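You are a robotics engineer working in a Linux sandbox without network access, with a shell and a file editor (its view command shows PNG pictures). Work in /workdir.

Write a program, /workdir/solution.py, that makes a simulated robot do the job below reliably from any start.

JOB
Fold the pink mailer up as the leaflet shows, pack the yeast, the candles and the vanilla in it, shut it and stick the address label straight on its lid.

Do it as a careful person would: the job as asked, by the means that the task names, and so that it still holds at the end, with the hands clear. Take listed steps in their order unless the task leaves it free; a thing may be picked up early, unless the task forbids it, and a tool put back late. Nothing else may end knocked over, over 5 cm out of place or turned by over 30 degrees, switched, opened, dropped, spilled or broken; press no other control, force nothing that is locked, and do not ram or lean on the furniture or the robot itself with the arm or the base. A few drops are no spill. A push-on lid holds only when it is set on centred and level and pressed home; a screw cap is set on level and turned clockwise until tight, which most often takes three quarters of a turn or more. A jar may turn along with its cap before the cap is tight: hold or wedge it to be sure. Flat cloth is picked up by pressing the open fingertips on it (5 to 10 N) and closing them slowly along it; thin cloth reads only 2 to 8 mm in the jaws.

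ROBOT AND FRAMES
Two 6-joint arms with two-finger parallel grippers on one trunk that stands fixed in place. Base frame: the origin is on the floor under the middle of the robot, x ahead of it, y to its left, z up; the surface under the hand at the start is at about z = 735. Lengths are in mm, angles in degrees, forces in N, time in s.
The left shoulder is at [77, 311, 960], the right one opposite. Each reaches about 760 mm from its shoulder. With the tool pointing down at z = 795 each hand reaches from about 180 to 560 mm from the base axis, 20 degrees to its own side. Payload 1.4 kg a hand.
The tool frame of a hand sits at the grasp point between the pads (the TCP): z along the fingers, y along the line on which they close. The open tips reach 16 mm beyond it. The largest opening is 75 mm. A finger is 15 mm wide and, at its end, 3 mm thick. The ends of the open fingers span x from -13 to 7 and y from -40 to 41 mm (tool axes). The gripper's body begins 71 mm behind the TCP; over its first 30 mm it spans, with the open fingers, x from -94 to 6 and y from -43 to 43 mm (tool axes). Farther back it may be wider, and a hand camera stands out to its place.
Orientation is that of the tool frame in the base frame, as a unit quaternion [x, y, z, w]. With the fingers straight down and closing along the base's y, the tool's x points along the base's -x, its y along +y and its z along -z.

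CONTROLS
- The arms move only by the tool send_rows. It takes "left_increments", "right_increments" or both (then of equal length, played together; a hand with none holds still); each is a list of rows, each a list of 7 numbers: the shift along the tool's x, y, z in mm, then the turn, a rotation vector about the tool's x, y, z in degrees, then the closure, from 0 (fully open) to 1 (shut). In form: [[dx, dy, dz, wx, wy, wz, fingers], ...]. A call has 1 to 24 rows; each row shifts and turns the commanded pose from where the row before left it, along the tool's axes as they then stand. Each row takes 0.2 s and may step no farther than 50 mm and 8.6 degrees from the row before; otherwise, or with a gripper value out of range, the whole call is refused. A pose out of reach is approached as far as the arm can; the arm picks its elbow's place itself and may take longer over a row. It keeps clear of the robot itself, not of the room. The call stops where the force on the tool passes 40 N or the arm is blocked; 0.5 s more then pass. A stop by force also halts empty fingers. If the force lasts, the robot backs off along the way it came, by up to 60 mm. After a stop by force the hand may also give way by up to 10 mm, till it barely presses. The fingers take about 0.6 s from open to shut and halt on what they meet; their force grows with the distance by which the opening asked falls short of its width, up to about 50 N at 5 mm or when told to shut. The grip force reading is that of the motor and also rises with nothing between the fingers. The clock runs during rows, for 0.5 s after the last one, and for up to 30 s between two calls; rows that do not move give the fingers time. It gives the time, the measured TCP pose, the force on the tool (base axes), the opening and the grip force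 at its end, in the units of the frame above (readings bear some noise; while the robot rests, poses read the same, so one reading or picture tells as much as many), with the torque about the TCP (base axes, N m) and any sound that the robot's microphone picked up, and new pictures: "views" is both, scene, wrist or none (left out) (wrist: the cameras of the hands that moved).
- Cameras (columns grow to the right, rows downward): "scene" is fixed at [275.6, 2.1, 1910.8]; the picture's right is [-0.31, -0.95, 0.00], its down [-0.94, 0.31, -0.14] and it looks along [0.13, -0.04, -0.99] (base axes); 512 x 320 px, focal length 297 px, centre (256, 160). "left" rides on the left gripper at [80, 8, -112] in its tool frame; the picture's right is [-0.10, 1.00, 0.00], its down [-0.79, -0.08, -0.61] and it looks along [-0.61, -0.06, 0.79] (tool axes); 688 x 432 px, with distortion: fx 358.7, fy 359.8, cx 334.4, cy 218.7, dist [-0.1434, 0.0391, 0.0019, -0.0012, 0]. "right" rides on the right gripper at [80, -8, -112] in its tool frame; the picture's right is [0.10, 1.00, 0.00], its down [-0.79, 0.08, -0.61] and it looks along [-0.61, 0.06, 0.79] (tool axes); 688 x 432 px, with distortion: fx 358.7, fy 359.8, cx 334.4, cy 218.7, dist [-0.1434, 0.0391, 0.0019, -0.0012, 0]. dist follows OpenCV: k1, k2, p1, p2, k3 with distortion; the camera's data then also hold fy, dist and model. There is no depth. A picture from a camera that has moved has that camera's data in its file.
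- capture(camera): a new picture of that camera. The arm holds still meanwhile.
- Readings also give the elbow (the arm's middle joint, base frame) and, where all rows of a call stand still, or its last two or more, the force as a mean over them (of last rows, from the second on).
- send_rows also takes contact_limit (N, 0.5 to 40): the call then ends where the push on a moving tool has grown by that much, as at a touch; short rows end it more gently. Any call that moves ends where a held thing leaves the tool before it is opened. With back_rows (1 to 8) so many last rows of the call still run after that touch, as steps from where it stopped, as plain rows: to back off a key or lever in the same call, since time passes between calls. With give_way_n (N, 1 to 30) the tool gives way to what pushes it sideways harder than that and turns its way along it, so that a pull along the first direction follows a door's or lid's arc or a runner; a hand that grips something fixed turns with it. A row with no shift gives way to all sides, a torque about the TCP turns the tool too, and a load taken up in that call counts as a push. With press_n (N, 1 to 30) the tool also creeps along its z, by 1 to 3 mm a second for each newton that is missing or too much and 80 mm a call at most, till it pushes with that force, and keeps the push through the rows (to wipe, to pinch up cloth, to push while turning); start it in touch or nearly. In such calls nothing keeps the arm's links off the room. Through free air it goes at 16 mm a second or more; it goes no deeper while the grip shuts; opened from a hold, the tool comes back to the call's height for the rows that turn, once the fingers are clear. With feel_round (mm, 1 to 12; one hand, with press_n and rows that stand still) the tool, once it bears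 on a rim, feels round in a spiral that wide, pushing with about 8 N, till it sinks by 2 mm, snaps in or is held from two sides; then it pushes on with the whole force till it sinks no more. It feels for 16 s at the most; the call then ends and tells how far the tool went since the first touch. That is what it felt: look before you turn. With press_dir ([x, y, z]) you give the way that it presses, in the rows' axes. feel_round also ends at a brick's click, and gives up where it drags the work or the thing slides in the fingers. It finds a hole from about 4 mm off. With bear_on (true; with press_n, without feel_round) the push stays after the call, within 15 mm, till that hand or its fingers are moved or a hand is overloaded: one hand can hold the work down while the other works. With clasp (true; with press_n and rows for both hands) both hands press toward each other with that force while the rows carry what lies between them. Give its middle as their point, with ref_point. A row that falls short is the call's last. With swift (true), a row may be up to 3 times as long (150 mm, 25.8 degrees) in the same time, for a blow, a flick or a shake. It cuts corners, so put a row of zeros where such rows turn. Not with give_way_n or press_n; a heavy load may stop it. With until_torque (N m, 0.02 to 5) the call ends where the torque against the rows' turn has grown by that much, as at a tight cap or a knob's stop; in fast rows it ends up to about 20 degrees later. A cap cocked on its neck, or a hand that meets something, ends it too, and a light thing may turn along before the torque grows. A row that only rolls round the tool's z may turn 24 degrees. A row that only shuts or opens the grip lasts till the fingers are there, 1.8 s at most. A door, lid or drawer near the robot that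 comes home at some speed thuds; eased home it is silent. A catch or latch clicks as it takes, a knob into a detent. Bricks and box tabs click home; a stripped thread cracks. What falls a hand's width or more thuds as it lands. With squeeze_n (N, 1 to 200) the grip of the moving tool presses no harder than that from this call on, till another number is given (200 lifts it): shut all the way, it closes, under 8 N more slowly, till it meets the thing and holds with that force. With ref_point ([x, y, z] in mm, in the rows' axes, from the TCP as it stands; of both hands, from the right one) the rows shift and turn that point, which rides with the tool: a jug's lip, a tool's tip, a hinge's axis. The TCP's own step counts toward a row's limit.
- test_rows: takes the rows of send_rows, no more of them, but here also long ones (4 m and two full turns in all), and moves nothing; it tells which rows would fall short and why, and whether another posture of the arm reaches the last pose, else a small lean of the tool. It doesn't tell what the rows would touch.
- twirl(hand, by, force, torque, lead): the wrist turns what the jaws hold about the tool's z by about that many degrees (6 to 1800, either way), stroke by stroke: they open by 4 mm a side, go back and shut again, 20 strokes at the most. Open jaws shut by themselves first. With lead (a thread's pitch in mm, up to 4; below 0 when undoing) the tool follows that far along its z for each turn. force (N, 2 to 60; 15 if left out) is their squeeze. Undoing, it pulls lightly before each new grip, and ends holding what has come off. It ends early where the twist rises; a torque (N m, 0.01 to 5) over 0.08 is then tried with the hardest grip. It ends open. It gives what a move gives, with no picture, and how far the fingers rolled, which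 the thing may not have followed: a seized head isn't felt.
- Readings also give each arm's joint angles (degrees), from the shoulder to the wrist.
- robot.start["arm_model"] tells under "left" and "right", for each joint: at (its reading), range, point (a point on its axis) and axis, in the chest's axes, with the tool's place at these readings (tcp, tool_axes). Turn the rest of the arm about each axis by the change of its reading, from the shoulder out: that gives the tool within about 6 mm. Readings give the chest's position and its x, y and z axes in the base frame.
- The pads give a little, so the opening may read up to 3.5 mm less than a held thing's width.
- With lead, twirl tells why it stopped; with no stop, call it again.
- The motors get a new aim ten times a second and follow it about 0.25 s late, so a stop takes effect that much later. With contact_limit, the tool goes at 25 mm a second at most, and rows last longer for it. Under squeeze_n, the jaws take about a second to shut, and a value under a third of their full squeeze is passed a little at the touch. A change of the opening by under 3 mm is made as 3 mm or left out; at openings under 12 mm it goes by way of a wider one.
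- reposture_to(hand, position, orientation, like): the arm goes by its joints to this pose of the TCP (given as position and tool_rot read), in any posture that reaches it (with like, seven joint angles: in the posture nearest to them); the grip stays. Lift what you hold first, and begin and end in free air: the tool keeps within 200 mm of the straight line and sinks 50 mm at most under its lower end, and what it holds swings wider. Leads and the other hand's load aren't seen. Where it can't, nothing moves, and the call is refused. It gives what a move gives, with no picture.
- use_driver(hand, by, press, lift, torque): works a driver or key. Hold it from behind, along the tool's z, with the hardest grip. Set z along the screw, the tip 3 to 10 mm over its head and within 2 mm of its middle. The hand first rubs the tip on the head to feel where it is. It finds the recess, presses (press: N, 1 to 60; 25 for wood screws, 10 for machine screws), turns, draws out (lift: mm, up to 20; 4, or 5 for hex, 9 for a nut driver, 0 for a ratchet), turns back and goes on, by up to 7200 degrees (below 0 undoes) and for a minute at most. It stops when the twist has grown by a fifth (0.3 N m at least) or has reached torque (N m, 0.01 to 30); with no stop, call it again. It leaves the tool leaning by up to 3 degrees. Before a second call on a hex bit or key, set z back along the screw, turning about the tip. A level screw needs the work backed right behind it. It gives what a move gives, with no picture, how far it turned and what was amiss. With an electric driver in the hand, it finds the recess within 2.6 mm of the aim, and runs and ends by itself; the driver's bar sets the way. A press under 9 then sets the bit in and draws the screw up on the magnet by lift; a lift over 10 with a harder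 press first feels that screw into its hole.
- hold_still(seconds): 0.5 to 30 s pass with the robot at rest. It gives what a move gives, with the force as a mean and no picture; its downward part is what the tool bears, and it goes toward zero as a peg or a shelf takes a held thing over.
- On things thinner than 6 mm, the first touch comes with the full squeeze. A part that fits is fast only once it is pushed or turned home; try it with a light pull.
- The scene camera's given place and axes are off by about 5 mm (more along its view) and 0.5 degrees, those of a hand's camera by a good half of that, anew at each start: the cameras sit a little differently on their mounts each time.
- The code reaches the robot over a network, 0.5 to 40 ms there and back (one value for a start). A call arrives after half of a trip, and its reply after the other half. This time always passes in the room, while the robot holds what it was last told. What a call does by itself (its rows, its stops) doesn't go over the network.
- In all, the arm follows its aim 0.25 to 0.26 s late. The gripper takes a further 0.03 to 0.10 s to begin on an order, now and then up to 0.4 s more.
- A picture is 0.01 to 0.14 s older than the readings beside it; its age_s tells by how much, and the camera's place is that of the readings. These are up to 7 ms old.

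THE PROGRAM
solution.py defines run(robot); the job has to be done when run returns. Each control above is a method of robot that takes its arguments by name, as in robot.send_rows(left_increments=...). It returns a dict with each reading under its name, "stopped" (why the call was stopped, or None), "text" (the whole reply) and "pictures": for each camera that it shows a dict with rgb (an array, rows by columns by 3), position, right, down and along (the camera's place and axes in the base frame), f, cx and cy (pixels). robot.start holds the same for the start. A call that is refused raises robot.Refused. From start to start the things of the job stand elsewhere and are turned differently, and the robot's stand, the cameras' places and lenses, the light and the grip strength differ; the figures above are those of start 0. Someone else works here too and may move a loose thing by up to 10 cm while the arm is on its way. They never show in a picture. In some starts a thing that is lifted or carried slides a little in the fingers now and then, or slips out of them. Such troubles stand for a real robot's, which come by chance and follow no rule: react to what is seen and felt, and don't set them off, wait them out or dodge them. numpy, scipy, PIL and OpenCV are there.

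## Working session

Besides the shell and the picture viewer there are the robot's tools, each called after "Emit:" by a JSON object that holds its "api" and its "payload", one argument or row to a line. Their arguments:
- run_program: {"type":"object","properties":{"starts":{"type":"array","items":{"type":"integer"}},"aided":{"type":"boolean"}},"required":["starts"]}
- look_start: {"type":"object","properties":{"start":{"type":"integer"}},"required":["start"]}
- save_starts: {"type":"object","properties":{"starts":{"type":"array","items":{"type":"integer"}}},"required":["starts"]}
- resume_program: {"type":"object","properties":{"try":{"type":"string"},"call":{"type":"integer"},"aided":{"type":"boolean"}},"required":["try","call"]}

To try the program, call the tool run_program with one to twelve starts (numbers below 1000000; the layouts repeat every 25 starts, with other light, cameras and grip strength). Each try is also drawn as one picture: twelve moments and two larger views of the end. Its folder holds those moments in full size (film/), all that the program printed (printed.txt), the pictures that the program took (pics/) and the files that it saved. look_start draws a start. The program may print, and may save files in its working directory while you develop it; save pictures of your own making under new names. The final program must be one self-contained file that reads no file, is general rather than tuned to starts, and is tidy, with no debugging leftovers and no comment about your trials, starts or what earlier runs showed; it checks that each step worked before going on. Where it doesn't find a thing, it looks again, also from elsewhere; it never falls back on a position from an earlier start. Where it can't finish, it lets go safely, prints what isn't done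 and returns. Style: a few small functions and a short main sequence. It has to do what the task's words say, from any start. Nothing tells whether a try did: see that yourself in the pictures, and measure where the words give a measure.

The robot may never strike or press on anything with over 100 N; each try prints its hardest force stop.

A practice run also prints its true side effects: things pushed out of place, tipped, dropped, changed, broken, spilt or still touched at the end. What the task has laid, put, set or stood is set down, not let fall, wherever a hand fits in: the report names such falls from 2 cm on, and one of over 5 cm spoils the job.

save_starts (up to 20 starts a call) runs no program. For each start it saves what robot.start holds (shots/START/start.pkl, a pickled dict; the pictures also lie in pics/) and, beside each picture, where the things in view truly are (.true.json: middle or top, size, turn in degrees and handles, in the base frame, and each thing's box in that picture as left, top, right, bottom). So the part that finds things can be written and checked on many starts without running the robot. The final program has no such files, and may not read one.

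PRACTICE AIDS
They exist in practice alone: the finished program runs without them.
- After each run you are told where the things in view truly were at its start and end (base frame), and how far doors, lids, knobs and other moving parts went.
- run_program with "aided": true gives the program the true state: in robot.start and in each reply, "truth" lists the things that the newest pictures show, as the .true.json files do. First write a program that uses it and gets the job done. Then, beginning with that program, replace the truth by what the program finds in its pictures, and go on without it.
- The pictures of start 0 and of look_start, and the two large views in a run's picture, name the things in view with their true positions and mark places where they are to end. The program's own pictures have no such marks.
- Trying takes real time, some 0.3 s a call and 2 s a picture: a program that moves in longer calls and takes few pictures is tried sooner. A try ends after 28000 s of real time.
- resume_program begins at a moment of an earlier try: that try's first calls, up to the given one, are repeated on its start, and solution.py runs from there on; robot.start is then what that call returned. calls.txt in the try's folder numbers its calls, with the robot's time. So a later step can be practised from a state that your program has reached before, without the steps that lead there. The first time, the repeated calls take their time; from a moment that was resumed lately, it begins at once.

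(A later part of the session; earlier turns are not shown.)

```bash
cd /workdir && cat src/a_core.py
```

```text
"""Fold the pink mailer, pack the three cartons into it, shut it and stick the label on its lid.

Lengths are in mm, angles in degrees and forces in N. The mailer's frame has its origin under the middle of its
base, with x toward the lid and y to the left. The steps are listed in STEPS, at the end of the file.
"""

import math
import re
from collections import namedtuple
from contextlib import contextmanager
from functools import lru_cache

import cv2
import numpy as np
from scipy.ndimage import map_coordinates
from scipy.spatial.distance import cdist
from scipy.spatial.transform import Rotation

TABLE = 735.0
CARD = 3.0
X, Y, Z = np.eye(3)
JOINTS = [0, 1, 3, 4, 5, 6]
TIP = np.array([2.0, 0.0, 16.0])  # between the fingertips, from the TCP
CAMERA = np.array([82.0, 0.0, -132.0])  # the middle of a hand's camera, from TIP
ADRIFT = 32  # rows that fall short by more than this in all end a move

# Where the fingertips are, the tool's axes, and the force that the tips exert.
Pose = namedtuple("Pose", "p R f", defaults=[np.zeros(3)])


class Failed(Exception):
    """A step that could not be done."""


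@contextmanager
def tolerating():
    """Let a move fail, where a look at the result follows anyway."""
    try:
        yield
    except Failed as trouble:
        print(f"A move failed ({trouble}); going on.")


def first(items):
    """The first of these that is not None, if any."""
    return next(filter(None, items), None)


def vec(*v):
    return np.array(v, float)


def norm(v):
    return float(np.linalg.norm(v))


def unit(v):
    return np.asarray(v, float) / norm(v)


def without(v, directions):
    return v - sum(d * (v @ d) for d in directions)


def rot(v):
    return cv2.Rodrigues(np.asarray(v, float))[0]


def rotvec(R):
    return Rotation.from_matrix(R).as_rotvec()


def turn(axis, degrees):
    return rot(unit(axis) * math.radians(degrees))


def wrap(angle, full=360):
    return (angle + full / 2) % full - full / 2


def frame(z, x):
    """Tool axes with the fingers along z and the camera's side toward x."""
    z = unit(z)
    x = unit(np.asarray(x, float) - z * np.dot(z, x))
    return np.stack([x, np.cross(z, x), z], 1)


DOWN = frame(-Z, -X)


def between(a, b, step, swing, least=1):
    """Poses from a (left out) to b, at most step mm and swing degrees apart."""
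    w = rotvec(b.R @ a.R.T)
    n = math.ceil(max(least, norm(b.p - a.p) / step, math.degrees(norm(w)) / swing, norm(b.f - a.f) / 2.5))
    return [Pose(a.p + (b.p - a.p) * s, rot(w * s) @ a.R, a.f + (b.f - a.f) * s) for s in np.arange(1, n + 1) / n]


# ---- Moving the arms ----


class Arm:
    """One arm: its kinematics, its calibration and what it was last told."""

    SAG = vec(0, 0.08, 0.0, 0.7, 0.7, 1.5)  # unread give, degrees per N m of weight
    GIVE = np.degrees(1e-3 / vec(80, 80, 80, 10, 10, 10))  # the motors' give, degrees per N mm
    HOME = vec(20, 20, 100, 40, 80, 0)
    BAND = vec(0.26, 0.82, 0.55, 0.58, 0.52, 0.42)  # by how much friction holds each joint back

    def __init__(self, name, start):
        model, chest = start["arm_model"][name], vec(*start["chest position"])
        self.name, self.side = name, 1 if name == "left" else -1
        self.q0 = vec(*model["at"])[JOINTS]
        self.limits = np.array(model["range"])[JOINTS]
        self.limits[2, 0] = 13  # where the elbow is straight
        self.points = np.array(model["point"])[JOINTS] + chest
        self.axes = [unit(model["axis"][j]) for j in JOINTS]
        self.tool = Rotation.from_matrix(np.array(model["tool_axes"]).T).as_matrix()
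        self.tip = vec(*model["tcp"]) + chest + self.tool @ TIP
        self.cal = np.zeros(15)  # joint offsets, base shift, camera shift, camera turn
        self.grip, self.busy = 0.0, False
        self.point = np.zeros(3)  # the point of the hand that poses refer to, from TIP
        self.read(start)
        self.rebase()
        picture = start["pictures"][name]
        p, R, _ = self.reading
        axes = np.stack([picture[k] for k in ("right", "down", "along")], 1)
        self.mount = R.T @ (picture["position"] - p), R.T @ axes

    def read(self, reply):
        key = self.name + "_"
        self.q = vec(*reply[key + "joint angles"])[JOINTS]
        R = Rotation.from_quat(reply[key + "tool_rot"]).as_matrix()
        self.reading = Pose(vec(*reply[key + "position"]) + R @ TIP, R)
        self.force, self.torque = vec(*reply[key + "wrist_force"]), 1000 * vec(*reply[key + "torque"])
        self.width = reply[key + "gripper_width"]

    def use(self, point=(0, 0, 0)):
        """Let poses and pushes refer to this point of the hand."""
        self.point = vec(*point)

    def rebase(self):
        """After a stop the command restarts from where the hand is."""
        self.sent, self.q_aim, self.push = self.tcp(self.q), self.q, np.zeros(3)
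        self.bias, self.lag = np.zeros(6), np.zeros(6)
        self.adrift = 0.0  # by how much rows have fallen short since

    def realign(self):
        """Estimate the command of a free hand anew."""
        held_back = self.BAND * self.lag
        self.rebase()
        self.sent = self.tcp(self.q + held_back)

    def recover(self):
        """Estimate the command of a hand that may be pressing on something, roughly, from the load on its motors."""
        p, R, points, axes = self.chain(self.q)
        strain = self.GIVE * (np.cross(axes, p - R @ TIP - points) @ self.force + axes @ self.torque)
        self.rebase()
        self.sent, self.adrift = self.tcp(self.q - strain), 1

    def sync(self, *held):
        """Make up from now on for the hand's present miss, except along the directions in which it is held."""
        p, R, points, axes = self.chain(self.q)
        J = np.hstack([np.cross(axes, p + R @ self.point - points), axes]).T
        miss = J @ (self.q_aim - self.q)
        miss = np.linalg.solve(J, np.r_[without(miss[:3], held), miss[3:]])
        self.bias += miss
        self.q_aim = self.q_aim - miss

    def chain(self, q):
        R, t, points, axes = np.eye(3), np.zeros(3), [], []
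        for axis, point, angle in zip(self.axes, self.points, np.radians(q - self.q0)):
            points.append(R @ point + t)
            axes.append(R @ axis)
            R = R @ rot(axis * angle)
            t = points[-1] - R @ point
        return R @ self.tip + t, R @ self.tool, np.array(points), np.array(axes)

    def sag(self, q, push=np.zeros(3)):
        """How far the links give, unread, under their weight and the tips' push."""
        p, R, points, axes = self.chain(q)
        centres = np.vstack([(points[1:4] + points[2:5]) / 2, points[5], p + R @ vec(-37, 0, -111)])
        moments = np.cumsum((centres * vec(1.2, 0.9, 0.4, 0.35, 0.7)[:, None])[::-1], 0)[::-1]
        levers = moments - points[1:] * vec(3.55, 2.35, 1.45, 1.05, 0.7)[:, None]
        weight = 9.81 * vec(0, *(axes[1:, 1] * levers[:, 0] - axes[1:, 0] * levers[:, 1]))
        return self.SAG * 1e-3 * (weight - np.cross(axes, p + R @ self.point - points) @ push)

    def true_pose(self, q, cal=None, sag=None):
        cal = self.cal if cal is None else cal
        p, R = self.chain(q + cal[:6] + (self.sag(q, self.push) if sag is None else sag))[:2]
        return Pose(p + cal[6:9], R)

    @property
    def pose(self):
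        p, R, _ = self.true_pose(self.q)
        return Pose(p + R @ self.point + self.reading.p - self.chain(self.q)[0], R)

    @property
    def aim(self):
        p, R, _ = self.true_pose(self.q_aim)
        return Pose(p + R @ self.point, R, self.push)

    def solve(self, pose, q):
        """Joint readings that truly put the tool at pose, and by how much they miss it. At a joint's end the tool's lean gives way."""
        low, high = self.limits.T + [[3], [-3]]
        for i in range(40):
            if i < 3 or i % 4 == 0:
                offset = self.cal[:6] + self.sag(q, pose.f)
            p, R, points, axes = self.chain(q + offset)
            p = p + R @ self.point
            free = np.ones(6, bool)
            for lever in (200, 15):
                miss = np.r_[pose.p - self.cal[6:9] - p, lever * rotvec(pose.R @ R.T)]
                J = np.hstack([np.cross(axes, p - points), lever * axes]).T * free
                step = np.degrees(np.linalg.solve(J.T @ J + 10 * np.eye(6), J.T @ miss))
                free = np.where(step < 0, q > low, q < high)
                if free.all() or i < 12:
                    break
            if norm(miss) < 0.1 or abs(step).max() < 0.003:
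                break
            q = np.clip(q + step * min(1, 25 / abs(step).max()), low, high)
        return q, norm(miss)

    def posture(self, pose):
        return self.solve(pose, self.HOME * vec(self.side, 1, 1, 1, 1, 1))

    def room(self, pose):
        """How many degrees the joints keep from their limits at pose."""
        q, miss = self.posture(pose)
        return abs(q - self.limits.T).min() * (miss < 1)

    def reaches(self, pose):
        """Whether the arm gets there with some room in its joints, and with fingers, camera and wrist clear of the trunk."""
        tip = pose.p - pose.R @ self.point - self.cal[6:9]
        parts = [(tip + pose.R @ spot, size) for spot, size in (((0, 0, 0), 45), (CAMERA, 20), ((-46, 0, -245), 35))]
        return all(p[0] - size > 165 or abs(p[1]) > 460 for p, size in parts) and self.room(pose) > 7

    def command(self, pose):
        q, miss = self.solve(pose, self.q_aim)
        if miss > 3:
            raise Failed(f"the {self.name} hand does not reach {pose.p.round()}")
        return self.steer(q, pose.f)

    def steer(self, q, push=np.zeros(3)):
        """What to tell the arm so that its joints come to q, with friction and the push made up for."""
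        self.lag = np.clip(self.lag + (q - self.q_aim) / 0.08, -1, 1)
        self.q_aim, self.push = q, push
        p, R, points, axes = self.chain(q)
        give = self.GIVE * (np.cross(axes, p + R @ self.point - points) @ push)
        q = q + self.bias + self.BAND * self.lag + give
        return self.tcp(np.clip(q, self.limits[:, 0] + 0.5, self.limits[:, 1] - 0.5))

    def tcp(self, q):
        p, R = self.chain(q)[:2]
        return Pose(p - R @ TIP, R)

    def row(self, target):
        """The row that takes the command on to target."""
        (p, R, _), self.sent = self.sent, target
        return [*np.r_[R.T @ (target.p - p), np.degrees(rotvec(R.T @ target.R))].round(5).tolist(), self.grip]


class Bot:
    """Both arms, moved in true base coordinates."""

    def __init__(self, robot):
        self.robot, self.last, self.clicks = robot, robot.start, 0
        self.left, self.right = self.arms = Arm("left", robot.start), Arm("right", robot.start)
        self.scene_camera = robot.start["pictures"]["scene"]["position"]

    @property
    def origin(self):
        """Where the robot stands, in the frame in which the scene camera sees things."""
        return (self.left.cal[6:9] + self.right.cal[6:9]) / 2

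    def note(self, reply):
        self.last = reply
        self.clicks += sum(line.count("click") for line in reply["text"].split("\n") if line.startswith("heard"))
        for arm in self.arms:
            arm.read(reply)
            for line in re.findall(arm.name + " hand out of reach.*", reply["text"]):
                short = re.findall(r"short by ([\d.]+) mm and ([\d.]+)", line) or [(10, 0)]
                arm.adrift += 1 + max(float(mm) + 3 * float(degrees) for mm, degrees in short) + ADRIFT * ("would meet" in line)

    def send(self, targets, **options):
        """Send lists of commands, one for each arm and all of one length. A grip that merely shifts does not end it."""
        count, done = len(next(iter(targets.values()))), 0
        for _ in range(count + 5):
            rows, index = {arm.name + "_increments": [] for arm in targets}, []
            for i in range(done, count):
                n = max(len(between(arm.sent, steps[i], 49, 8.5)) for arm, steps in targets.items())
                if len(index) + n > 24:
                    break
                index += [i] * n
                for arm, steps in targets.items():
                    rows[arm.name + "_increments"] += map(arm.row, between(arm.sent, steps[i], 49, 8.5, n))
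            self.note(self.robot.send_rows(**rows, **options))
            stop, done = self.last["stopped"], index[-1] + 1
            if stop:
                if "held thing left" not in stop:
                    break
                done = index[int(re.search(r"row (\d+)", stop)[1]) - 1]
                targets = {arm: targets.get(arm, [arm.sent] * count) for arm in self.arms}
                for arm in self.arms:
                    arm.sent = arm.tcp(arm.q)
            if done == count or any(arm.adrift > ADRIFT for arm in targets):
                return
        for arm in self.arms:
            arm.rebase()
            arm.busy |= arm in targets
        raise Failed(stop)

    def play(self, paths, **options):
        """Take each hand through its list of poses."""
        before = {arm: (arm.q_aim, arm.push) for arm in paths}
        try:
            targets = {arm: [arm.command(pose) for pose in poses] for arm, poses in paths.items()}
        except Failed:
            for arm in paths:
                arm.q_aim, arm.push = before[arm]
            raise
        for arm in paths:
            arm.busy = True
        self.send(targets, **options)
        for arm in paths:
            if arm.adrift > ADRIFT:
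                arm.recover()
                raise Failed(f"the {arm.name} hand fell short")

    def path(self, arm, poses, step):
        out, at = [], arm.aim
        for pose in poses:
            out += between(at, pose, step, min(6.0, step))
            at = pose
        return out

    def go(self, arm, *poses, step=35, grip=None, **options):
        if grip is not None:
            arm.grip = grip
        self.play({arm: self.path(arm, poses, step)}, **options)

    def travel(self, arm, pose, grip=None):
        """Take a raised hand to pose by turning its joints evenly, never dipping on the way."""
        goal, miss = arm.posture(pose)
        if miss > 3:
            raise Failed(f"the {arm.name} hand does not reach {pose.p.round()}")
        if grip is not None:
            arm.grip = grip
        arm.bias *= 0
        for _ in range(3):
            if arm.adrift:
                arm.realign()
            start, steps = arm.aim.p, []
            n = math.ceil(max(0.1, abs(goal - arm.q_aim).max() / 6, norm(pose.p - start) / 38))
            for q, floor in zip(np.linspace(arm.q_aim, goal, n + 1)[1:], np.linspace(start[2], pose.p[2], n + 1)[1:]):
                p, R, _ = arm.true_pose(q)
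                p = p + R @ arm.point
                raised, miss = arm.solve(Pose(vec(p[0], p[1], max(p[2], floor)), R), q)
                steps.append(raised if miss < 1 else q)
            self.send({arm: [arm.steer(q) for q in steps]})
            if not arm.adrift:
                return

    def land(self, arm, pose, back=12 * Z):
        """Bring a free hand exactly to pose, coming from pose + back."""
        near, short = Pose(pose.p + back, pose.R), np.inf
        for allowed in (14, 8, 5):
            self.play({arm: self.path(arm, [near], 35) + between(near, pose, 14, 6)})
            miss = arm.pose.p - pose.p
            short = min(short, miss @ unit(back))
            if short > allowed:
                raise Failed(f"the {arm.name} hand came down on something")
            arm.sync()
            if norm(miss) < 1.5:
                break

    def follow(self, arm, *poses, step=8):
        """Go through poses one by one, making up for the load met on the way."""
        for pose in poses:
            self.go(arm, pose, step=step)
            arm.sync()

    def jaws(self, arm, opening, rows=3, **options):
        arm.grip = 1 - opening / 75
        self.send({arm: [arm.sent] * rows}, **options)

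    def wait(self, seconds):
        self.note(self.robot.hold_still(seconds=seconds))


def hand(camera, ahead=0, outward=0):
    """Tool axes: fingers down with the camera at that bearing, then the wrist leant so many degrees toward x and y."""
    return rot(np.radians([-outward, ahead, 0])) @ frame(-Z, turn(Z, camera) @ X)


class Place:
    """A frame on the table; with side -1 its y is mirrored, so that one recipe serves both sides."""

    def __init__(self, x, y, heading, side=1):
        self.origin, self.heading, self.side = vec(x, y, TABLE), heading, side
        self.axes = turn(Z, heading) * vec(1, side, 1)

    def toward(self, arm):
        return Place(*self.origin[:2], self.heading, arm.side)

    def world(self, p):
        return self.origin + np.asarray(p, float) @ self.axes.T

    def local(self, p):
        return (p - self.origin) @ self.axes

    def __call__(self, p, R, f=(0, 0, 0)):
        return Pose(self.world(p), self.axes @ R * vec(1, self.side, 1), self.axes @ f)
```

```bash
cd /workdir && ls runs/110_start216 runs/110_start216/film runs/110_start216/pics | head -100; cat runs/110_start216/printed.txt; wc -l runs/110_start216/calls.txt
```

```text
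runs/110_start216:
calls.txt
film
film.png
pics
printed.txt
solution.py

runs/110_start216/film:
00_0s.png
01_44s.png
02_86s.png
03_108s.png
04_166s.png
05_248s.png
06_354s.png
07_430s.png
08_518s.png
09_602s.png
10_684s.png
11_733s.png

runs/110_start216/pics:
000_left.json
000_left.png
000_right.json
000_right.png
000_scene.json
000_scene.png
003_scene.json
003_scene.png
006_scene.json
006_scene.png
010_left.json
010_left.png
013_left.json
013_left.png
017_left.json
017_left.png
020_left.json
020_left.png
024_left.json
024_left.png
027_left.json
027_left.png
031_left.json
031_left.png
034_left.json
034_left.png
038_left.json
038_left.png
043_scene.json
043_scene.png
047_right.json
047_right.png
050_right.json
050_right.png
054_right.json
054_right.png
057_right.json
057_right.png
061_right.json
061_right.png
065_right.json
065_right.png
068_right.json
068_right.png
072_right.json
072_right.png
075_right.json
075_right.png
079_right.json
079_right.png
083_right.json
083_right.png
088_scene.json
088_scene.png
090_scene.json
090_scene.png
092_scene.json
092_scene.png
094_scene.json
094_scene.png
096_scene.json
096_scene.png
099_left.json
099_left.png
120_left.json
120_left.png
139_scene.json
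139_scene.png
166_scene.json
166_scene.png
186_scene.json
186_scene.png
189_left.json
189_left.png
192_left.json
192_left.png
196_left.json
A move failed (the back wall slipped out of the fingers); going on.
A move failed (the back wall slipped out of the fingers); going on.
A move failed (the back wall slipped out of the fingers); going on.
A move failed (the back wall slipped out of the fingers); going on.
A move failed (the back wall slipped out of the fingers); going on.
A move failed (the back wall slipped out of the fingers); going on.
A move failed (the back wall slipped out of the fingers); going on.
A move failed (the back wall slipped out of the fingers); going on.
Stopped: the fold stays at 1 degrees. Not done: lift the lid, push the blank on, crease the front wall, raise the front wall, raise the back wall, turn in the left back ear, turn in the right back ear, turn in the left front ear, turn in the right front ear, lock the left wall, lock the right wall, pack the cartons, bend the flap, fold the left wing, fold the right wing, shut the lid, turn the box, stick on the label.
480 runs/110_start216/calls.txt
```

```bash
cd /workdir && sed -n 255,480p runs/110_start216/calls.txt | cut -c1-220 | head -120; ls runs/110_start216/pics/*.png | tail -30
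```

```text
255 360.8 s send_rows
256 362.1 s send_rows
257 363.4 s send_rows
258 364.2 s send_rows
259 365.2 s hold_still
260 365.2 s capture
261 368.8 s send_rows
262 369.8 s hold_still
263 369.8 s capture
264 369.8 s capture
265 373.2 s send_rows
266 374.5 s send_rows
267 375.4 s send_rows
268 376.5 s send_rows
269 379.4 s send_rows
270 382.0 s send_rows
271 384.1 s send_rows
272 385.2 s send_rows
273 386.7 s send_rows
274 388.2 s send_rows
275 389.9 s send_rows
276 391.7 s send_rows
277 392.8 s send_rows
278 395.3 s hold_still
279 399.1 s send_rows
280 400.4 s send_rows
281 402.0 s send_rows
282 402.7 s send_rows
283 403.7 s hold_still
284 403.7 s capture
285 406.3 s send_rows
286 407.3 s hold_still
287 407.3 s capture
288 407.4 s capture
289 410.8 s send_rows
290 412.1 s send_rows
291 413.0 s send_rows
292 414.0 s send_rows
293 416.9 s send_rows
294 423.2 s send_rows
295 425.5 s send_rows
296 426.6 s send_rows
297 427.9 s send_rows
298 430.0 s send_rows
299 431.7 s send_rows
300 433.4 s send_rows
301 434.6 s send_rows
302 437.1 s hold_still
303 440.8 s send_rows
304 442.1 s send_rows
305 443.7 s send_rows
306 444.4 s send_rows
307 445.4 s hold_still
308 445.5 s capture
309 448.0 s send_rows
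310 449.0 s hold_still
311 449.0 s capture
312 449.1 s capture
313 452.5 s send_rows
314 453.8 s send_rows
315 454.7 s send_rows
316 455.8 s send_rows
317 458.9 s send_rows
318 465.2 s send_rows
319 466.8 s send_rows
320 467.9 s send_rows
321 469.2 s send_rows
322 471.3 s send_rows
323 473.5 s send_rows
324 475.4 s send_rows
325 476.5 s send_rows
326 479.0 s hold_still
327 482.8 s send_rows
328 484.1 s send_rows
329 485.9 s send_rows
330 486.7 s send_rows
331 487.7 s hold_still
332 487.7 s capture
333 490.2 s send_rows
334 491.3 s hold_still
335 491.3 s capture
336 491.3 s capture
337 494.8 s send_rows
338 496.1 s send_rows
339 497.0 s send_rows
340 498.0 s send_rows
341 501.1 s send_rows
342 505.0 s send_rows
343 507.0 s send_rows
344 508.1 s send_rows
345 509.4 s send_rows
346 511.0 s send_rows
347 512.7 s send_rows
348 514.5 s send_rows
349 515.6 s send_rows
350 518.1 s hold_still
351 521.9 s send_rows
352 523.2 s send_rows
353 524.8 s send_rows
354 525.6 s send_rows
355 526.7 s hold_still
356 526.7 s capture
357 529.3 s send_rows
358 530.3 s hold_still
359 530.3 s capture
360 530.4 s capture
361 534.0 s send_rows
362 535.4 s send_rows
363 536.3 s send_rows
364 537.3 s send_rows
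365 540.5 s send_rows
366 543.7 s send_rows
367 546.3 s send_rows
368 547.4 s send_rows
369 548.7 s send_rows
370 550.2 s send_rows
371 552.0 s send_rows
372 553.7 s send_rows
373 554.9 s send_rows
374 557.4 s hold_still
runs/110_start216/pics/279_scene.png
runs/110_start216/pics/294_left.png
runs/110_start216/pics/297_right.png
runs/110_start216/pics/298_scene.png
runs/110_start216/pics/319_left.png
runs/110_start216/pics/322_right.png
runs/110_start216/pics/323_scene.png
runs/110_start216/pics/344_left.png
runs/110_start216/pics/347_right.png
runs/110_start216/pics/348_scene.png
runs/110_start216/pics/369_left.png
runs/110_start216/pics/372_right.png
runs/110_start216/pics/373_scene.png
runs/110_start216/pics/394_left.png
runs/110_start216/pics/397_right.png
runs/110_start216/pics/398_scene.png
runs/110_start216/pics/419_left.png
runs/110_start216/pics/422_right.png
runs/110_start216/pics/423_scene.png
runs/110_start216/pics/444_left.png
runs/110_start216/pics/447_right.png
runs/110_start216/pics/448_scene.png
runs/110_start216/pics/451_scene.png
runs/110_start216/pics/469_scene.png
runs/110_start216/pics/491_left.png
runs/110_start216/pics/494_right.png
runs/110_start216/pics/495_scene.png
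runs/110_start216/pics/515_left.png
runs/110_start216/pics/519_right.png
runs/110_start216/pics/520_scene.png
```

View /workdir/runs/110_start216/film.png

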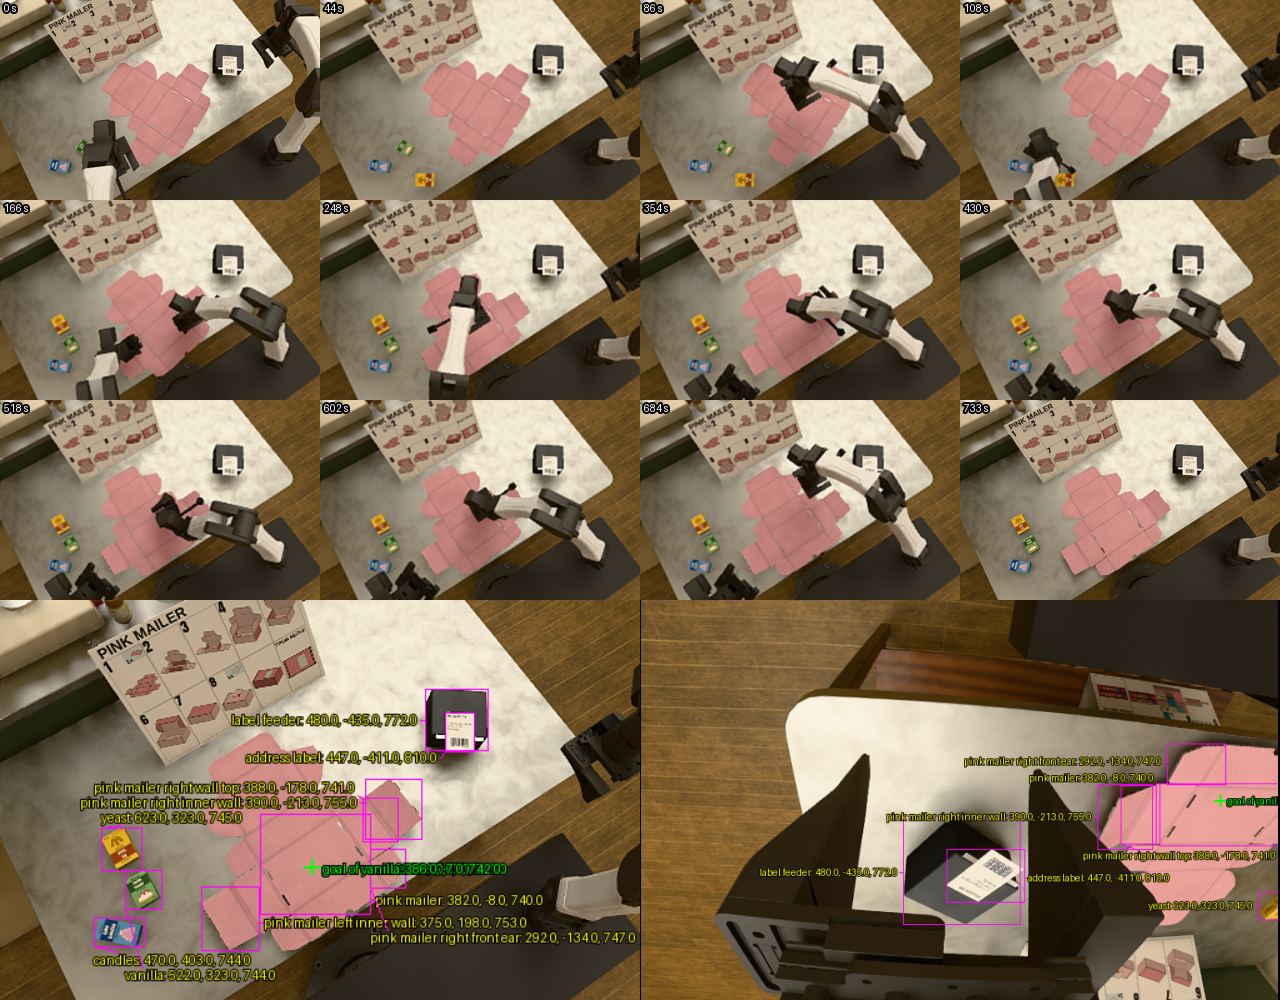

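```bash
cd /workdir && cat dev/dt.py | head -120; grep -h -E "^ *(home|eased)" runs/09[3-9]*/log.txt runs/10*/log.txt | cut -c1-200 | tail -60
```

```text
np.set_printoptions(precision=1, suppress=True, linewidth=200)
import pickle,time,traceback,glob
LONG={'front':'front wall','back':'back wall','lid':'lid','flap':'tuck flap'}; ABBR={'front':'F','back':'B','lid':'lid','flap':'flap'}
for s_,w_ in((1,'left'),(-1,'right')):
    for k_,l_,a_ in(('front ear','front ear','e%sF'),('back ear','back ear','e%sB'),('wing','lid wing','w%s'),('outer','outer wall','%so'),('top','wall top','%st'),('inner','inner wall','%si')):
        LONG[k_,s_]=w_+' '+l_; ABBR[k_,s_]=a_%w_[0].upper()
SHORT={'pink mailer '+LONG[k]:ABBR[k] for k in LONG}
D=dict(calls=0,T={},age={},off=(np.zeros(2),np.zeros(2),0.),truth=False,looks=0,table=None,verbose=True)
_print=print
def print(*a):
    with open('log.txt','a') as f: _print(*a,file=f)
def ang(n):
    t=D['T'].get('pink mailer '+LONG[n]); return t['now'] if t else 0.
def toworld(x,y,h):
    a,b,d=D['off']; return np.r_[b+(turn(Z,d)@vec(x-a[0],y-a[1],0))[:2],wrap(h+d)]
def truebox(raw=False):
    T,A=D['T'],D['age']; l,r='pink mailer left wall top','pink mailer right wall top'
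    if A.get('pink mailer',-1)>=min(A.get(l,-1),A.get(r,-1)): t=T['pink mailer']; v=(*t['centre'][:2],t['yaw']+90)
    else: l,r=vec(*T[l]['pivot']),vec(*T[r]['pivot']); v=(*(l+r)[:2]/2,math.degrees(math.atan2(r[0]-l[0],l[1]-r[1])))
    return vec(*v) if raw else toworld(*v)
def tr(b):
    o=[]; done=all(ang((k,s))>80 for k in('top',) for s in(1,-1))
    for t in b.last.get('truth') or []:
        if 'now' in t and abs(t['now'])>1.9 and not(done and 86<t['now']<94 and ('wall' in t['name'] or 'ear' in t['name'])): o.append('%s=%.0f'%(SHORT.get(t['name'],t['name']),t['now']))
    return ' '.join(['M%.0f,%.0f y%.0f t%s'%(*truebox(),D['T'].get('pink mailer',{}).get('tilt'))]+sorted(o)) if D['T'] else ''
def show(b,arm,F,tag='',aim=None):
    i=lambda v:','.join('%.0f'%x for x in v)
    print('  #%d'%D['calls'],tag,arm.name[0],'tip',i(F.local(arm.pose.p)),'err',i(F.local(arm.pose.p)-F.local((aim or arm.aim).p)),'F',i(F.axes.T@arm.force),'w',arm.width,tr(b),*(['| T',(F.axes.T@arm.torque*F.side/1000).round(2).tolist(),'rot',(F.side*F.axes.T@np.degrees(rotvec(arm.pose.R@arm.aim.R.T))),'tips',*[F.local(arm.pose.p+arm.pose.R@(s*arm.width/2*Y-arm.point))[::2] for s in(1,-1)]] if tag in('down','pinched','begun') else []))
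def tab(b,arm,tag):
    if not D['T']: return
    a,t,i=[ang((k,arm.side)) for k in('outer','top','inner')]
    r=np.radians(np.cumsum([a,t,i])); y=98.5+np.cos(r)@[69,7,68.5]; z=np.sin(r)@[69,7,68.5]
    print('  #%d'%D['calls'],tag,'w',arm.width,'F',arm.force,'at',Place(*truebox()).toward(arm).local(arm.pose.p),a,t,i,'tab %.1f %.1f'%(y,z),'clicks',b.clicks)
NAMES={'yellow':'yeast','blue':'candles','green':'vanilla','white':'address label','pale':'address label'}
def cart(b,c,tag):
    t=D['T'].get(NAMES[c.colour])
    if not t: return
    w=toworld(*t['centre'][:2],t['yaw']+90); M=Place(*truebox())
    print('  #%d'%D['calls'],tag,t['name'],'est',c.state,'off',c.state[:2]-w[:2],'%.1f'%wrap(c.state[2]-w[2],180),'z',t['centre'][2],'tilt',t['tilt'],'w',b.left.width,'inbox',M.local(vec(*w[:2],0))[:2],'%.0f'%wrap(w[2]-M.heading,180))
def lab(b,arm,P,tag):
    t=D['T'].get('address label')
    if not t: return
    w=toworld(*t['centre'][:2],t['yaw']+90)
    print('  #%d'%D['calls'],tag,'tip',P.local(arm.pose.p),'F',arm.force,'w',arm.width,P.local(vec(*w[:2],t['centre'][2])),'yaw %.1f'%wrap(w[2]-P.heading),'tilt',t['tilt'],t['foot_top_z'])
KEEP=('q_aim','push','bias','lag','grip','point','cal','sent','q','reading','width','force','busy','adrift')
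def armstate(a): return {k:(tuple(v) if isinstance(v,Pose) else v if np.isscalar(v) else v.copy()) for k in KEEP for v in[getattr(a,k)]}
def setarm(a,d): a.__dict__.update({k:Pose(*v) if isinstance(v,tuple) else v for k,v in d.items()})
def things(t): return [t.box,t.label,t.feeder,*t.cartons.values()]
SEEN=[]
_see,_look,_adjust=see,look,adjust
def see(b,arm=None):
    v=_see(b,arm); p=dict(D['cap']['pictures'][arm.name if arm else 'scene']); p['rgb']=cv2.imencode('.png',np.asarray(p['rgb']))[1]
    SEEN.append((p,[armstate(a) for a in b.arms],arm.name if arm else None)); return v
def keep(b,name,box):
    t=D['T'].get('address label')
    pickle.dump((SEEN[-2:],box.state,t and (toworld(*t['centre'][:2],t['yaw']+90),t),name),open(name+'.pkl','wb'))
def adjust(arm,views,box):
    s=_adjust(arm,views,box); print('cal',arm.name,len(views),'%.2f'%s,arm.cal)
    if D['T']: t=truebox(True); D['off']=(t[:2],box.state[:2].copy(),wrap(box.state[2]-t[2]))
    return s
_land=Bot.land
def land_(b,arm,pose,back=12*Z):
    try: _land(b,arm,pose,back)
    except Failed:
        print('  land miss',arm.pose.p-pose.p,'F',b.left.force,b.right.force,'other',[a.pose.p-a.aim.p for a in b.arms if a is not arm],'q',arm.q,arm.q_aim,arm.bias); raise
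Bot.land=land_
_crease=crease
def crease(*a,**k):
    h=_crease(*a,**k); print('  held',h); return h
def look(b,box,loose=()):
    SEEN.clear(); before=box.state.copy(); t0=time.time(); err=None
    try: _look(b,box,loose)
    except Failed as e: err=e
    D['looks']+=1; true=np.r_[truebox(),[ang(n) for n in FOLDS]] if D['T'] else None
    pickle.dump((SEEN,before,true,D['step'],loose),open('look%02d.pkl'%D['looks'],'wb'))
    if D['T']:
        d=wrap(box.state-true)
        print('#%d look%d'%(D['calls'],D['looks']),box.state[:3],'off',d[:3],' '.join('%s=%.0f%s'%(ABBR[n],t,'(%+.0f)'%e if abs(e)>2.5 else '') for n,t,e in zip(FOLDS,true[3:],d[3:]) if abs(t)>1.9 or abs(e)>2.5),err or '')
        if D['truth'] and D['step'] not in list(STEPS)[:3]: box.state=true; err=None
    else: print('#%d look%d'%(D['calls'],D['looks']),box.state,err or '')
    if err: raise err
    return box.place
def devrun(robot,resume=None,stop=None,truth=False,steps=None):
    class Shim: pass
    steps=steps or STEPS; s=Shim(); table=Table(); first=0; points={}
    if resume:
        run_=min(glob.glob('/workdir/runs/%s*'%resume),key=lambda r:min(abs(p['t']-robot.start['time_s']) for p in pickle.load(open(r+'/points.pkl','rb')).values())); s.start=pickle.load(open(run_+'/start.pkl','rb')); points=pickle.load(open(run_+'/points.pkl','rb'))
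        name=min(points,key=lambda k:(round(abs(points[k]['t']-robot.start['time_s']),1),-points[k]['i'])); P=points[name]; print('resume',name,P['t'],robot.start['time_s'])
        first=list(steps).index(name); points={k:v for k,v in points.items() if v['i']<P['i']}
    else: s.start=robot.start
    pickle.dump(dict(s.start),open('start.pkl','wb')); b=Bot(s); note=b.note
    def rec(r):
        note(r)
        for t in r.get('truth') or []: D['T'][t['name']]=t; D['age'][t['name']]=D['calls']
        for l in r['text'].split('\n'):
            if 'out of reach' in l or l and not l.startswith(('left','right','time_s','chest','truth','stops so','picture','scene')): print('  #%d TEXT'%D['calls'],l.replace('approached as far as the arm can: ','')[:170])
    b.note=rec; rec({**robot.start,'text':''})
    if resume:
        for a,d in zip(b.arms,P['arms']): setarm(a,d)
        for t,v in zip(things(table),P['things']): t.state=v
        table.edge,table.station=P['table']; D.update(P['D'])
    class Count:
        Refused=getattr(robot,'Refused',Exception)
        def capture(s,camera):
            D['calls']+=1; D['cap']=r=robot.capture(camera=camera)
            for t in r.get('truth') or []: D['T'][t['name']]=t; D['age'][t['name']]=D['calls']
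            return r
        def __getattr__(s,n):
            D['calls']+=1; return getattr(robot,n)
    b.robot=Count(); D['truth']=truth; D['bot']=b; D['table']=table
    for i,(n,step) in list(enumerate(steps.items()))[first:]:
        D['step']=n
        points[n]=dict(i=i,t=b.last['time_s'],arms=[armstate(a) for a in b.arms],things=[t.state.copy() for t in things(table)],table=(table.edge,table.station),D=pickle.loads(pickle.dumps({k:D[k] for k in('calls','T','age','off','looks')})))
        pickle.dump(points,open('points.pkl','wb')); print('== %s  resume call %d  t=%.0f'%(n,D['calls']+1,b.last['time_s']))
        if stop and n in stop and i>first: break
        try: step(b,table)
        except Failed as e:
            print('FAILED',n,'#%d'%D['calls'],e,[f.name for f in traceback.extract_tb(e.__traceback__)][1:],tr(b)); _print('FAILED',n,e); return
```

```bash
cd /workdir && for f in runs/09[3-9]*/log.txt runs/10*/log.txt; do grep -H -E " (home) " $f | cut -c6-170; done | tail -70
```

```text
093_start50/log.txt:  #719 home w 17.2 F [ 1.6 -2.  24. ] at [-57.8  90.4  16.6] 89.6 91.2 88.3 tab 90.9 0.4 clicks 2
093_start50/log.txt:  #778 home w 17.0 F [-0.9  0.5 24.8] at [-50.4  96.4  18.9] 89.6 92.3 87.1 tab 90.8 0.3 clicks 4
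093_start51/log.txt:  #579 home w 17.1 F [ 0.9 -2.6 24.6] at [-53.3  90.4  17.2] 89.6 91.2 88.2 tab 90.8 0.4 clicks 2
093_start51/log.txt:  #638 home w 16.3 F [ 0.7  2.2 24.5] at [-57.5  91.7  18.1] 89.6 92.4 87.0 tab 90.8 0.3 clicks 4
093_start52/log.txt:  #620 home w 16.7 F [-0.1  0.4 27.7] at [-54.   96.6  18.5] 89.6 91.5 87.9 tab 90.8 0.4 clicks 2
093_start52/log.txt:  #680 home w 16.7 F [ 0.3  3.1 25.3] at [-53.4  94.6  20.7] 89.6 92.0 87.4 tab 90.8 0.3 clicks 4
093_start54/log.txt:  #632 home w 17.2 F [ 0.6 -2.5 26. ] at [-52.3  93.1  20.3] 89.6 91.5 87.9 tab 90.8 0.4 clicks 2
093_start54/log.txt:  #694 home w 16.8 F [ 0.2  2.4 23.3] at [-47.7  96.7  20.1] 89.6 92.0 87.4 tab 90.8 0.3 clicks 4
093_start55/log.txt:  #569 home w 17.3 F [ 0.3 -1.3 27.8] at [-48.5  96.1  18.2] 89.6 91.3 88.1 tab 90.8 0.4 clicks 2
093_start55/log.txt:  #628 home w 16.5 F [ 0.4  1.3 25.3] at [-51.9  95.4  21. ] 89.6 92.6 86.8 tab 90.8 0.2 clicks 4
093_start57/log.txt:  #586 home w 16.6 F [ 0.5 -2.1 26. ] at [-49.1  95.3  17.8] 89.6 91.5 87.9 tab 90.8 0.4 clicks 2
093_start57/log.txt:  #644 home w 16.6 F [-0.8  0.2 24.5] at [-51.4  94.7  19.7] 89.6 92.4 87.0 tab 90.8 0.3 clicks 4
093_start60/log.txt:  #665 home w 16.3 F [-0.4 -0.3 24.8] at [-50.3  95.9  19.5] 89.6 91.3 88.1 tab 90.8 0.4 clicks 2
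093_start60/log.txt:  #725 home w 16.5 F [-0.3  1.  24.3] at [-50.5  97.5  20.1] 89.6 92.6 86.8 tab 90.8 0.2 clicks 4
093_start63/log.txt:  #694 home w 17.2 F [-0.7 -0.7 25.4] at [-53.   92.4  17.9] 89.6 90.8 88.6 tab 90.8 0.5 clicks 2
093_start63/log.txt:  #755 home w 16.3 F [ 1.7  5.6 22.6] at [-55.3  93.   17.2] 89.6 92.3 87.3 tab 91.0 0.3 clicks 4
093_start66/log.txt:  #597 home w 17.0 F [ 2.5 -5.7 22.4] at [-51.8  93.5  19.8] 89.5 91.4 88.0 tab 90.8 0.4 clicks 2
093_start66/log.txt:  #659 home w 16.5 F [ 0.3  0.5 24.7] at [-46.2  98.   19.6] 89.6 92.0 87.4 tab 90.8 0.3 clicks 4
093_start67/log.txt:  #597 home w 17.2 F [ 2.2 -3.7 22.3] at [-54.7  89.2  20.1] 89.5 91.4 88.0 tab 90.8 0.4 clicks 2
093_start67/log.txt:  #655 home w 17.2 F [-0.6  0.5 25.1] at [-52.4  96.4  18.7] 89.6 92.0 87.4 tab 90.8 0.3 clicks 4
093_start70/log.txt:  #622 home w 16.7 F [-0.7 -1.5 27.7] at [-53.4  95.5  18.8] 89.6 91.6 87.8 tab 90.8 0.4 clicks 2
093_start70/log.txt:  #683 home w 16.6 F [-0.5 -0.3 24.8] at [-48.8  96.3  20.4] 89.6 91.3 88.1 tab 90.8 0.4 clicks 4
093_start71/log.txt:  #725 home w 17.0 F [ 2.7 -4.8 21.8] at [-62.7  86.6  15.6] 89.5 91.6 87.8 tab 90.8 0.4 clicks 2
093_start71/log.txt:  #785 home w 16.8 F [ 0.   0.2 23.8] at [-51.6  98.2  21.5] 89.6 91.7 87.7 tab 90.8 0.3 clicks 4
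104_start100/log.txt:  #644 home w 17.0 F [-0.3 -2.9 25.6] at [-53.3  92.8  17.3] 89.6 91.1 88.3 tab 90.8 0.4 clicks 2
104_start100/log.txt:  #705 home w 17.3 F [-1.2  0.3 25.1] at [-49.6  96.1  19.9] 89.6 92.3 87.1 tab 90.8 0.3 clicks 4
104_start101/log.txt:  #581 home w 16.3 F [-0.6 -1.6 26.9] at [-56.1  92.3  15.9] 89.6 92.1 87.3 tab 90.8 0.3 clicks 2
104_start101/log.txt:  #644 home w 16.5 F [ 1.   1.7 25.2] at [-49.7  92.4  16.6] 89.6 92.0 87.5 tab 90.9 0.3 clicks 4
104_start1010/log.txt:  #651 home w 17.5 F [-0.9 -1.5 26.2] at [-49.5  97.4  18.8] 89.6 91.4 88.0 tab 90.8 0.4 clicks 2
104_start1010/log.txt:  #709 home w 17.5 F [ 0.   1.5 26.3] at [-48.5  96.1  21.5] 89.6 92.1 87.3 tab 90.8 0.3 clicks 4
104_start1011/log.txt:  #689 home w 17.0 F [ 2.8  0.4 22.1] at [-51.5  85.6  21.6] 90.0 89.2 91.2 tab 92.0 0.6 clicks 2
104_start1011/log.txt:  #752 home w 16.8 F [ 0.3  0.6 25.7] at [-55.1  97.8  18.2] 89.6 91.7 87.7 tab 90.8 0.3 clicks 4
104_start1016/log.txt:  #584 home w 16.8 F [ 2.2 -3.8 22.5] at [-56.7  91.2  20.4] 89.6 92.3 87.1 tab 90.8 0.3 clicks 2
104_start1016/log.txt:  #642 home w 16.8 F [-0.3 -0.3 25.1] at [-46.9  98.3  19.1] 89.6 92.1 87.3 tab 90.8 0.3 clicks 4
104_start1022/log.txt:  #613 home w 17.4 F [ 0.4 -2.  24.9] at [-53.7  93.9  18.3] 89.6 91.4 88.0 tab 90.8 0.4 clicks 2
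104_start1022/log.txt:  #671 home w 16.5 F [-0.2  1.1 24. ] at [-54.7  90.4  19. ] 89.6 91.7 87.7 tab 90.8 0.3 clicks 4
104_start1023/log.txt:  #617 home w 17.1 F [ 1.3 -4.3 23.7] at [-56.   91.5  16.2] 89.6 91.8 87.7 tab 90.9 0.3 clicks 2
104_start1023/log.txt:  #678 home w 16.8 F [-1.5  0.3 26.5] at [-50.8  96.   19.9] 89.6 92.3 87.2 tab 90.9 0.3 clicks 4
104_start1024/log.txt:  #647 home w 16.5 F [-0.4  1.2 26.7] at [-47.8  97.5  19.7] 89.6 91.3 88.1 tab 90.8 0.4 clicks 2
104_start1024/log.txt:  #706 home w 17.3 F [-0.1  1.  25. ] at [-51.   93.2  18.7] 89.6 92.0 87.4 tab 90.8 0.3 clicks 4
104_start1054/log.txt:  #618 home w 17.2 F [ 0.9 -1.1 25.4] at [-53.8  93.3  19.6] 89.6 91.2 88.2 tab 90.8 0.4 clicks 2
104_start1054/log.txt:  #678 home w 16.6 F [-0.2  1.4 22.9] at [-43.6  96.6  21. ] 89.6 92.1 87.3 tab 90.8 0.3 clicks 4
104_start1063/log.txt:  #683 home w 16.5 F [-0.1 -1.1 27.2] at [-51.8  93.7  17.7] 89.6 91.4 88.1 tab 90.9 0.4 clicks 2
104_start112/log.txt:  #771 home w 16.5 F [-0.7 -1.2 25.3] at [-55.5  93.5  19.7] 89.6 91.3 88.1 tab 90.8 0.4 clicks 2
104_start112/log.txt:  #833 home w 17.2 F [ 0.2  2.7 24.7] at [-55.1  92.8  20. ] 89.6 92.0 87.4 tab 90.8 0.3 clicks 4
104_start1187/log.txt:  #949 home w 16.8 F [ 0.5  0.5 25.3] at [-58.   93.5  19.2] 89.6 91.7 87.7 tab 90.8 0.3 clicks 2
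104_start1187/log.txt:  #1011 home w 16.5 F [-0.6  3.2 25.6] at [-53.8  95.6  18.9] 89.6 92.0 87.4 tab 90.8 0.3 clicks 4
107_start1063/log.txt:  #749 home w 16.2 F [-0.5  3.7 22.8] at [-52.8  94.6  17. ] 89.6 92.2 87.2 tab 90.8 0.3 clicks 2
108_start1063/log.txt:  #768 home w 16.2 F [ 1.4  4.2 22.6] at [-52.5  92.7  17.2] 89.6 92.5 86.9 tab 90.8 0.3 clicks 2
```

```bash
cd /workdir && cat runs/110_start221/printed.txt; ls runs/110_start221/pics/*.png | sed 's/.*\///' | tr '\n' ' '; echo; awk '{print}' runs/110_start221/calls.txt | sed -n 520,700p | awk '{printf "%s:%s:%s ", $1,$2,substr($4,1,4)}'
```

```text
A move failed (the back wall slipped out of the fingers); going on.
A move failed (the lid did not follow the fingers); going on.
A move failed (the lid did not follow the fingers); going on.
A move failed (the lid did not follow the fingers); going on.
A move failed (the lid did not follow the fingers); going on.
The mailer is folded, packed, shut and labelled.
000_left.png 000_right.png 000_scene.png 004_scene.png 007_scene.png 011_left.png 014_left.png 018_left.png 021_left.png 025_left.png 029_left.png 032_left.png 036_left.png 039_left.png 043_left.png 048_scene.png 052_right.png 055_right.png 059_right.png 062_right.png 066_right.png 070_right.png 073_right.png 077_right.png 080_right.png 084_right.png 087_right.png 093_scene.png 095_scene.png 097_scene.png 099_scene.png 1017_left.png 101_scene.png 1021_right.png 1022_scene.png 1037_left.png 1040_right.png 1041_scene.png 1044_scene.png 1058_left.png 105_left.png 1061_right.png 1062_scene.png 1065_scene.png 1083_left.png 1086_right.png 1087_scene.png 1090_scene.png 1104_left.png 1107_right.png 1108_scene.png 1124_left.png 1127_right.png 1128_scene.png 1157_left.png 1160_right.png 1161_scene.png 1190_left.png 1194_right.png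 1195_scene.png 1216_left.png 1219_right.png 1220_scene.png 1232_left.png 1235_right.png 1236_scene.png 1248_left.png 1251_right.png 1252_scene.png 1255_left.png 1258_right.png 1259_scene.png 125_left.png 1284_left.png 1287_right.png 1288_scene.png 1291_right.png 1302_scene.png 1307_left.png 1320_right.png 1331_left.png 1334_right.png 1335_scene.png 1338_scene.png 144_left.png 164_scene.png 185_scene.png 208_scene.png 211_left.png 214_left.png 217_left.png 221_left.png 224_left.png 227_left.png 230_left.png 234_left.png 237_left.png 240_left.png 244_scene.png 247_right.png 250_right.png 253_right.png 257_right.png 260_right.png 263_right.png 266_right.png 270_right.png 273_right.png 276_right.png 279_right.png 283_scene.png 299_left.png 303_right.png 304_scene.png 321_left.png 324_right.png 325_scene.png 346_left.png 349_right.png 350_scene.png 396_left.png 399_right.png 400_scene.png 403_scene.png 427_scene.png 443_left.png 446_right.png 447_scene.png 478_left.png 481_right.png 482_scene.png 510_left.png 513_right.png 514_scene.png 546_left.png 549_right.png 550_scene.png 582_left.png 585_right.png 586_scene.png 608_left.png 611_right.png 612_scene.png 633_left.png 637_right.png 638_scene.png 694_left.png 697_right.png 698_scene.png 753_left.png 756_right.png 757_scene.png 760_left.png 778_left.png 796_left.png 815_left.png 818_right.png 819_scene.png 848_left.png 851_right.png 852_scene.png 882_left.png 885_right.png 886_scene.png 915_left.png 919_right.png 920_scene.png 932_left.png 935_right.png 936_scene.png 952_left.png 955_right.png 956_scene.png 985_left.png 988_right.png 989_scene.png 
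520:778.3:send 521:779.0:send 522:779.7:send 523:780.4:send 524:781.3:send 525:782.1:send 526:783.0:send 527:787.5:hold 528:789.2:send 529:790.1:send 530:791.5:send 531:793.6:send 532:795.1:send 533:796.7:send 534:798.6:send 535:799.6:hold 536:799.6:capt 537:804.7:send 538:805.7:hold 539:805.7:capt 540:805.7:capt 541:808.1:send 542:810.3:send 543:812.6:send 544:818.0:send 545:819.5:send 546:821.0:send 547:822.6:send 548:824.1:send 549:826.8:send 550:832.2:send 551:836.7:hold 552:839.6:send 553:840.9:send 554:842.3:send 555:843.2:send 556:844.9:send 557:846.4:send 558:847.8:send 559:852.1:send 560:853.1:hold 561:853.1:capt 562:854.7:send 563:855.7:hold 564:855.7:capt 565:855.7:capt 566:857.8:send 567:859.1:send 568:861.4:send 569:866.8:send 570:868.1:send 571:869.6:send 572:871.2:send 573:872.7:send 574:874.2:send 575:879.6:send 576:884.1:hold 577:887.0:send 578:888.3:send 579:889.6:send 580:890.6:send 581:892.4:send 582:894.0:send 583:895.5:send 584:896.9:send 585:897.9:hold 586:897.9:capt 587:901.8:send 588:902.9:hold 589:902.9:capt 590:902.9:capt 591:907.5:send 592:909.2:send 593:911.8:send 594:914.3:send 595:917.8:send 596:919.1:send 597:920.5:send 598:921.2:send 599:922.3:send 600:923.4:send 601:924.6:send 602:925.7:send 603:926.4:send 604:927.3:send 605:928.5:send 606:929.4:send 607:930.2:send 608:931.1:send 609:932.2:send 610:933.1:send 611:934.7:send 612:935.4:send 613:936.6:send 614:937.9:send 615:938.6:send 616:939.3:send 617:940.0:send 618:942.2:send 619:943.3:send 620:945.8:hold 621:947.1:send 622:948.5:send 623:950.8:send 624:951.7:send 625:953.0:send 626:956.5:send 627:959.0:hold 628:960.1:send 629:962.1:hold 630:964.0:send 631:965.4:send 632:967.1:send 633:969.1:hold 634:971.0:send 635:972.3:send 636:973.6:send 637:975.1:send 638:976.5:send 639:978.2:send 640:979.5:send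 641:981.0:send 642:982.3:send 643:986.9:send 644:987.9:hold 645:987.9:capt 646:992.2:send 647:993.2:hold 648:993.2:capt 649:993.2:capt 650:997.9:send 651:999.4:send 652:1000.9:send 653:1002.5:send 654:1005.2:send 655:1007.3:send 656:1010.6:send 657:1012.0:send 658:1013.3:send 659:1014.2:send 660:1015.1:send 661:1016.3:send 662:1017.4:send 663:1018.5:send 664:1019.7:send 665:1020.6:send 666:1021.8:send 667:1022.7:send 668:1023.4:send 669:1024.3:send 670:1025.3:send 671:1026.7:send 672:1027.4:send 673:1028.1:send 674:1029.3:send 675:1030.6:send 676:1031.3:send 677:1032.0:send 678:1033.9:send 679:1035.0:send 680:1037.5:hold 681:1039.7:send 682:1040.6:send 683:1042.5:send 684:1046.2:send 685:1048.7:hold 686:1049.8:send 687:1051.8:hold 688:1053.8:send 689:1054.9:send 690:1056.6:send 691:1058.6:hold 692:1060.5:send 693:1062.0:send 694:1063.3:send 695:1064.8:send 696:1066.1:send 697:1068.0:send 698:1069.3:send 699:1070.9:send 700:1072.0:send 
```

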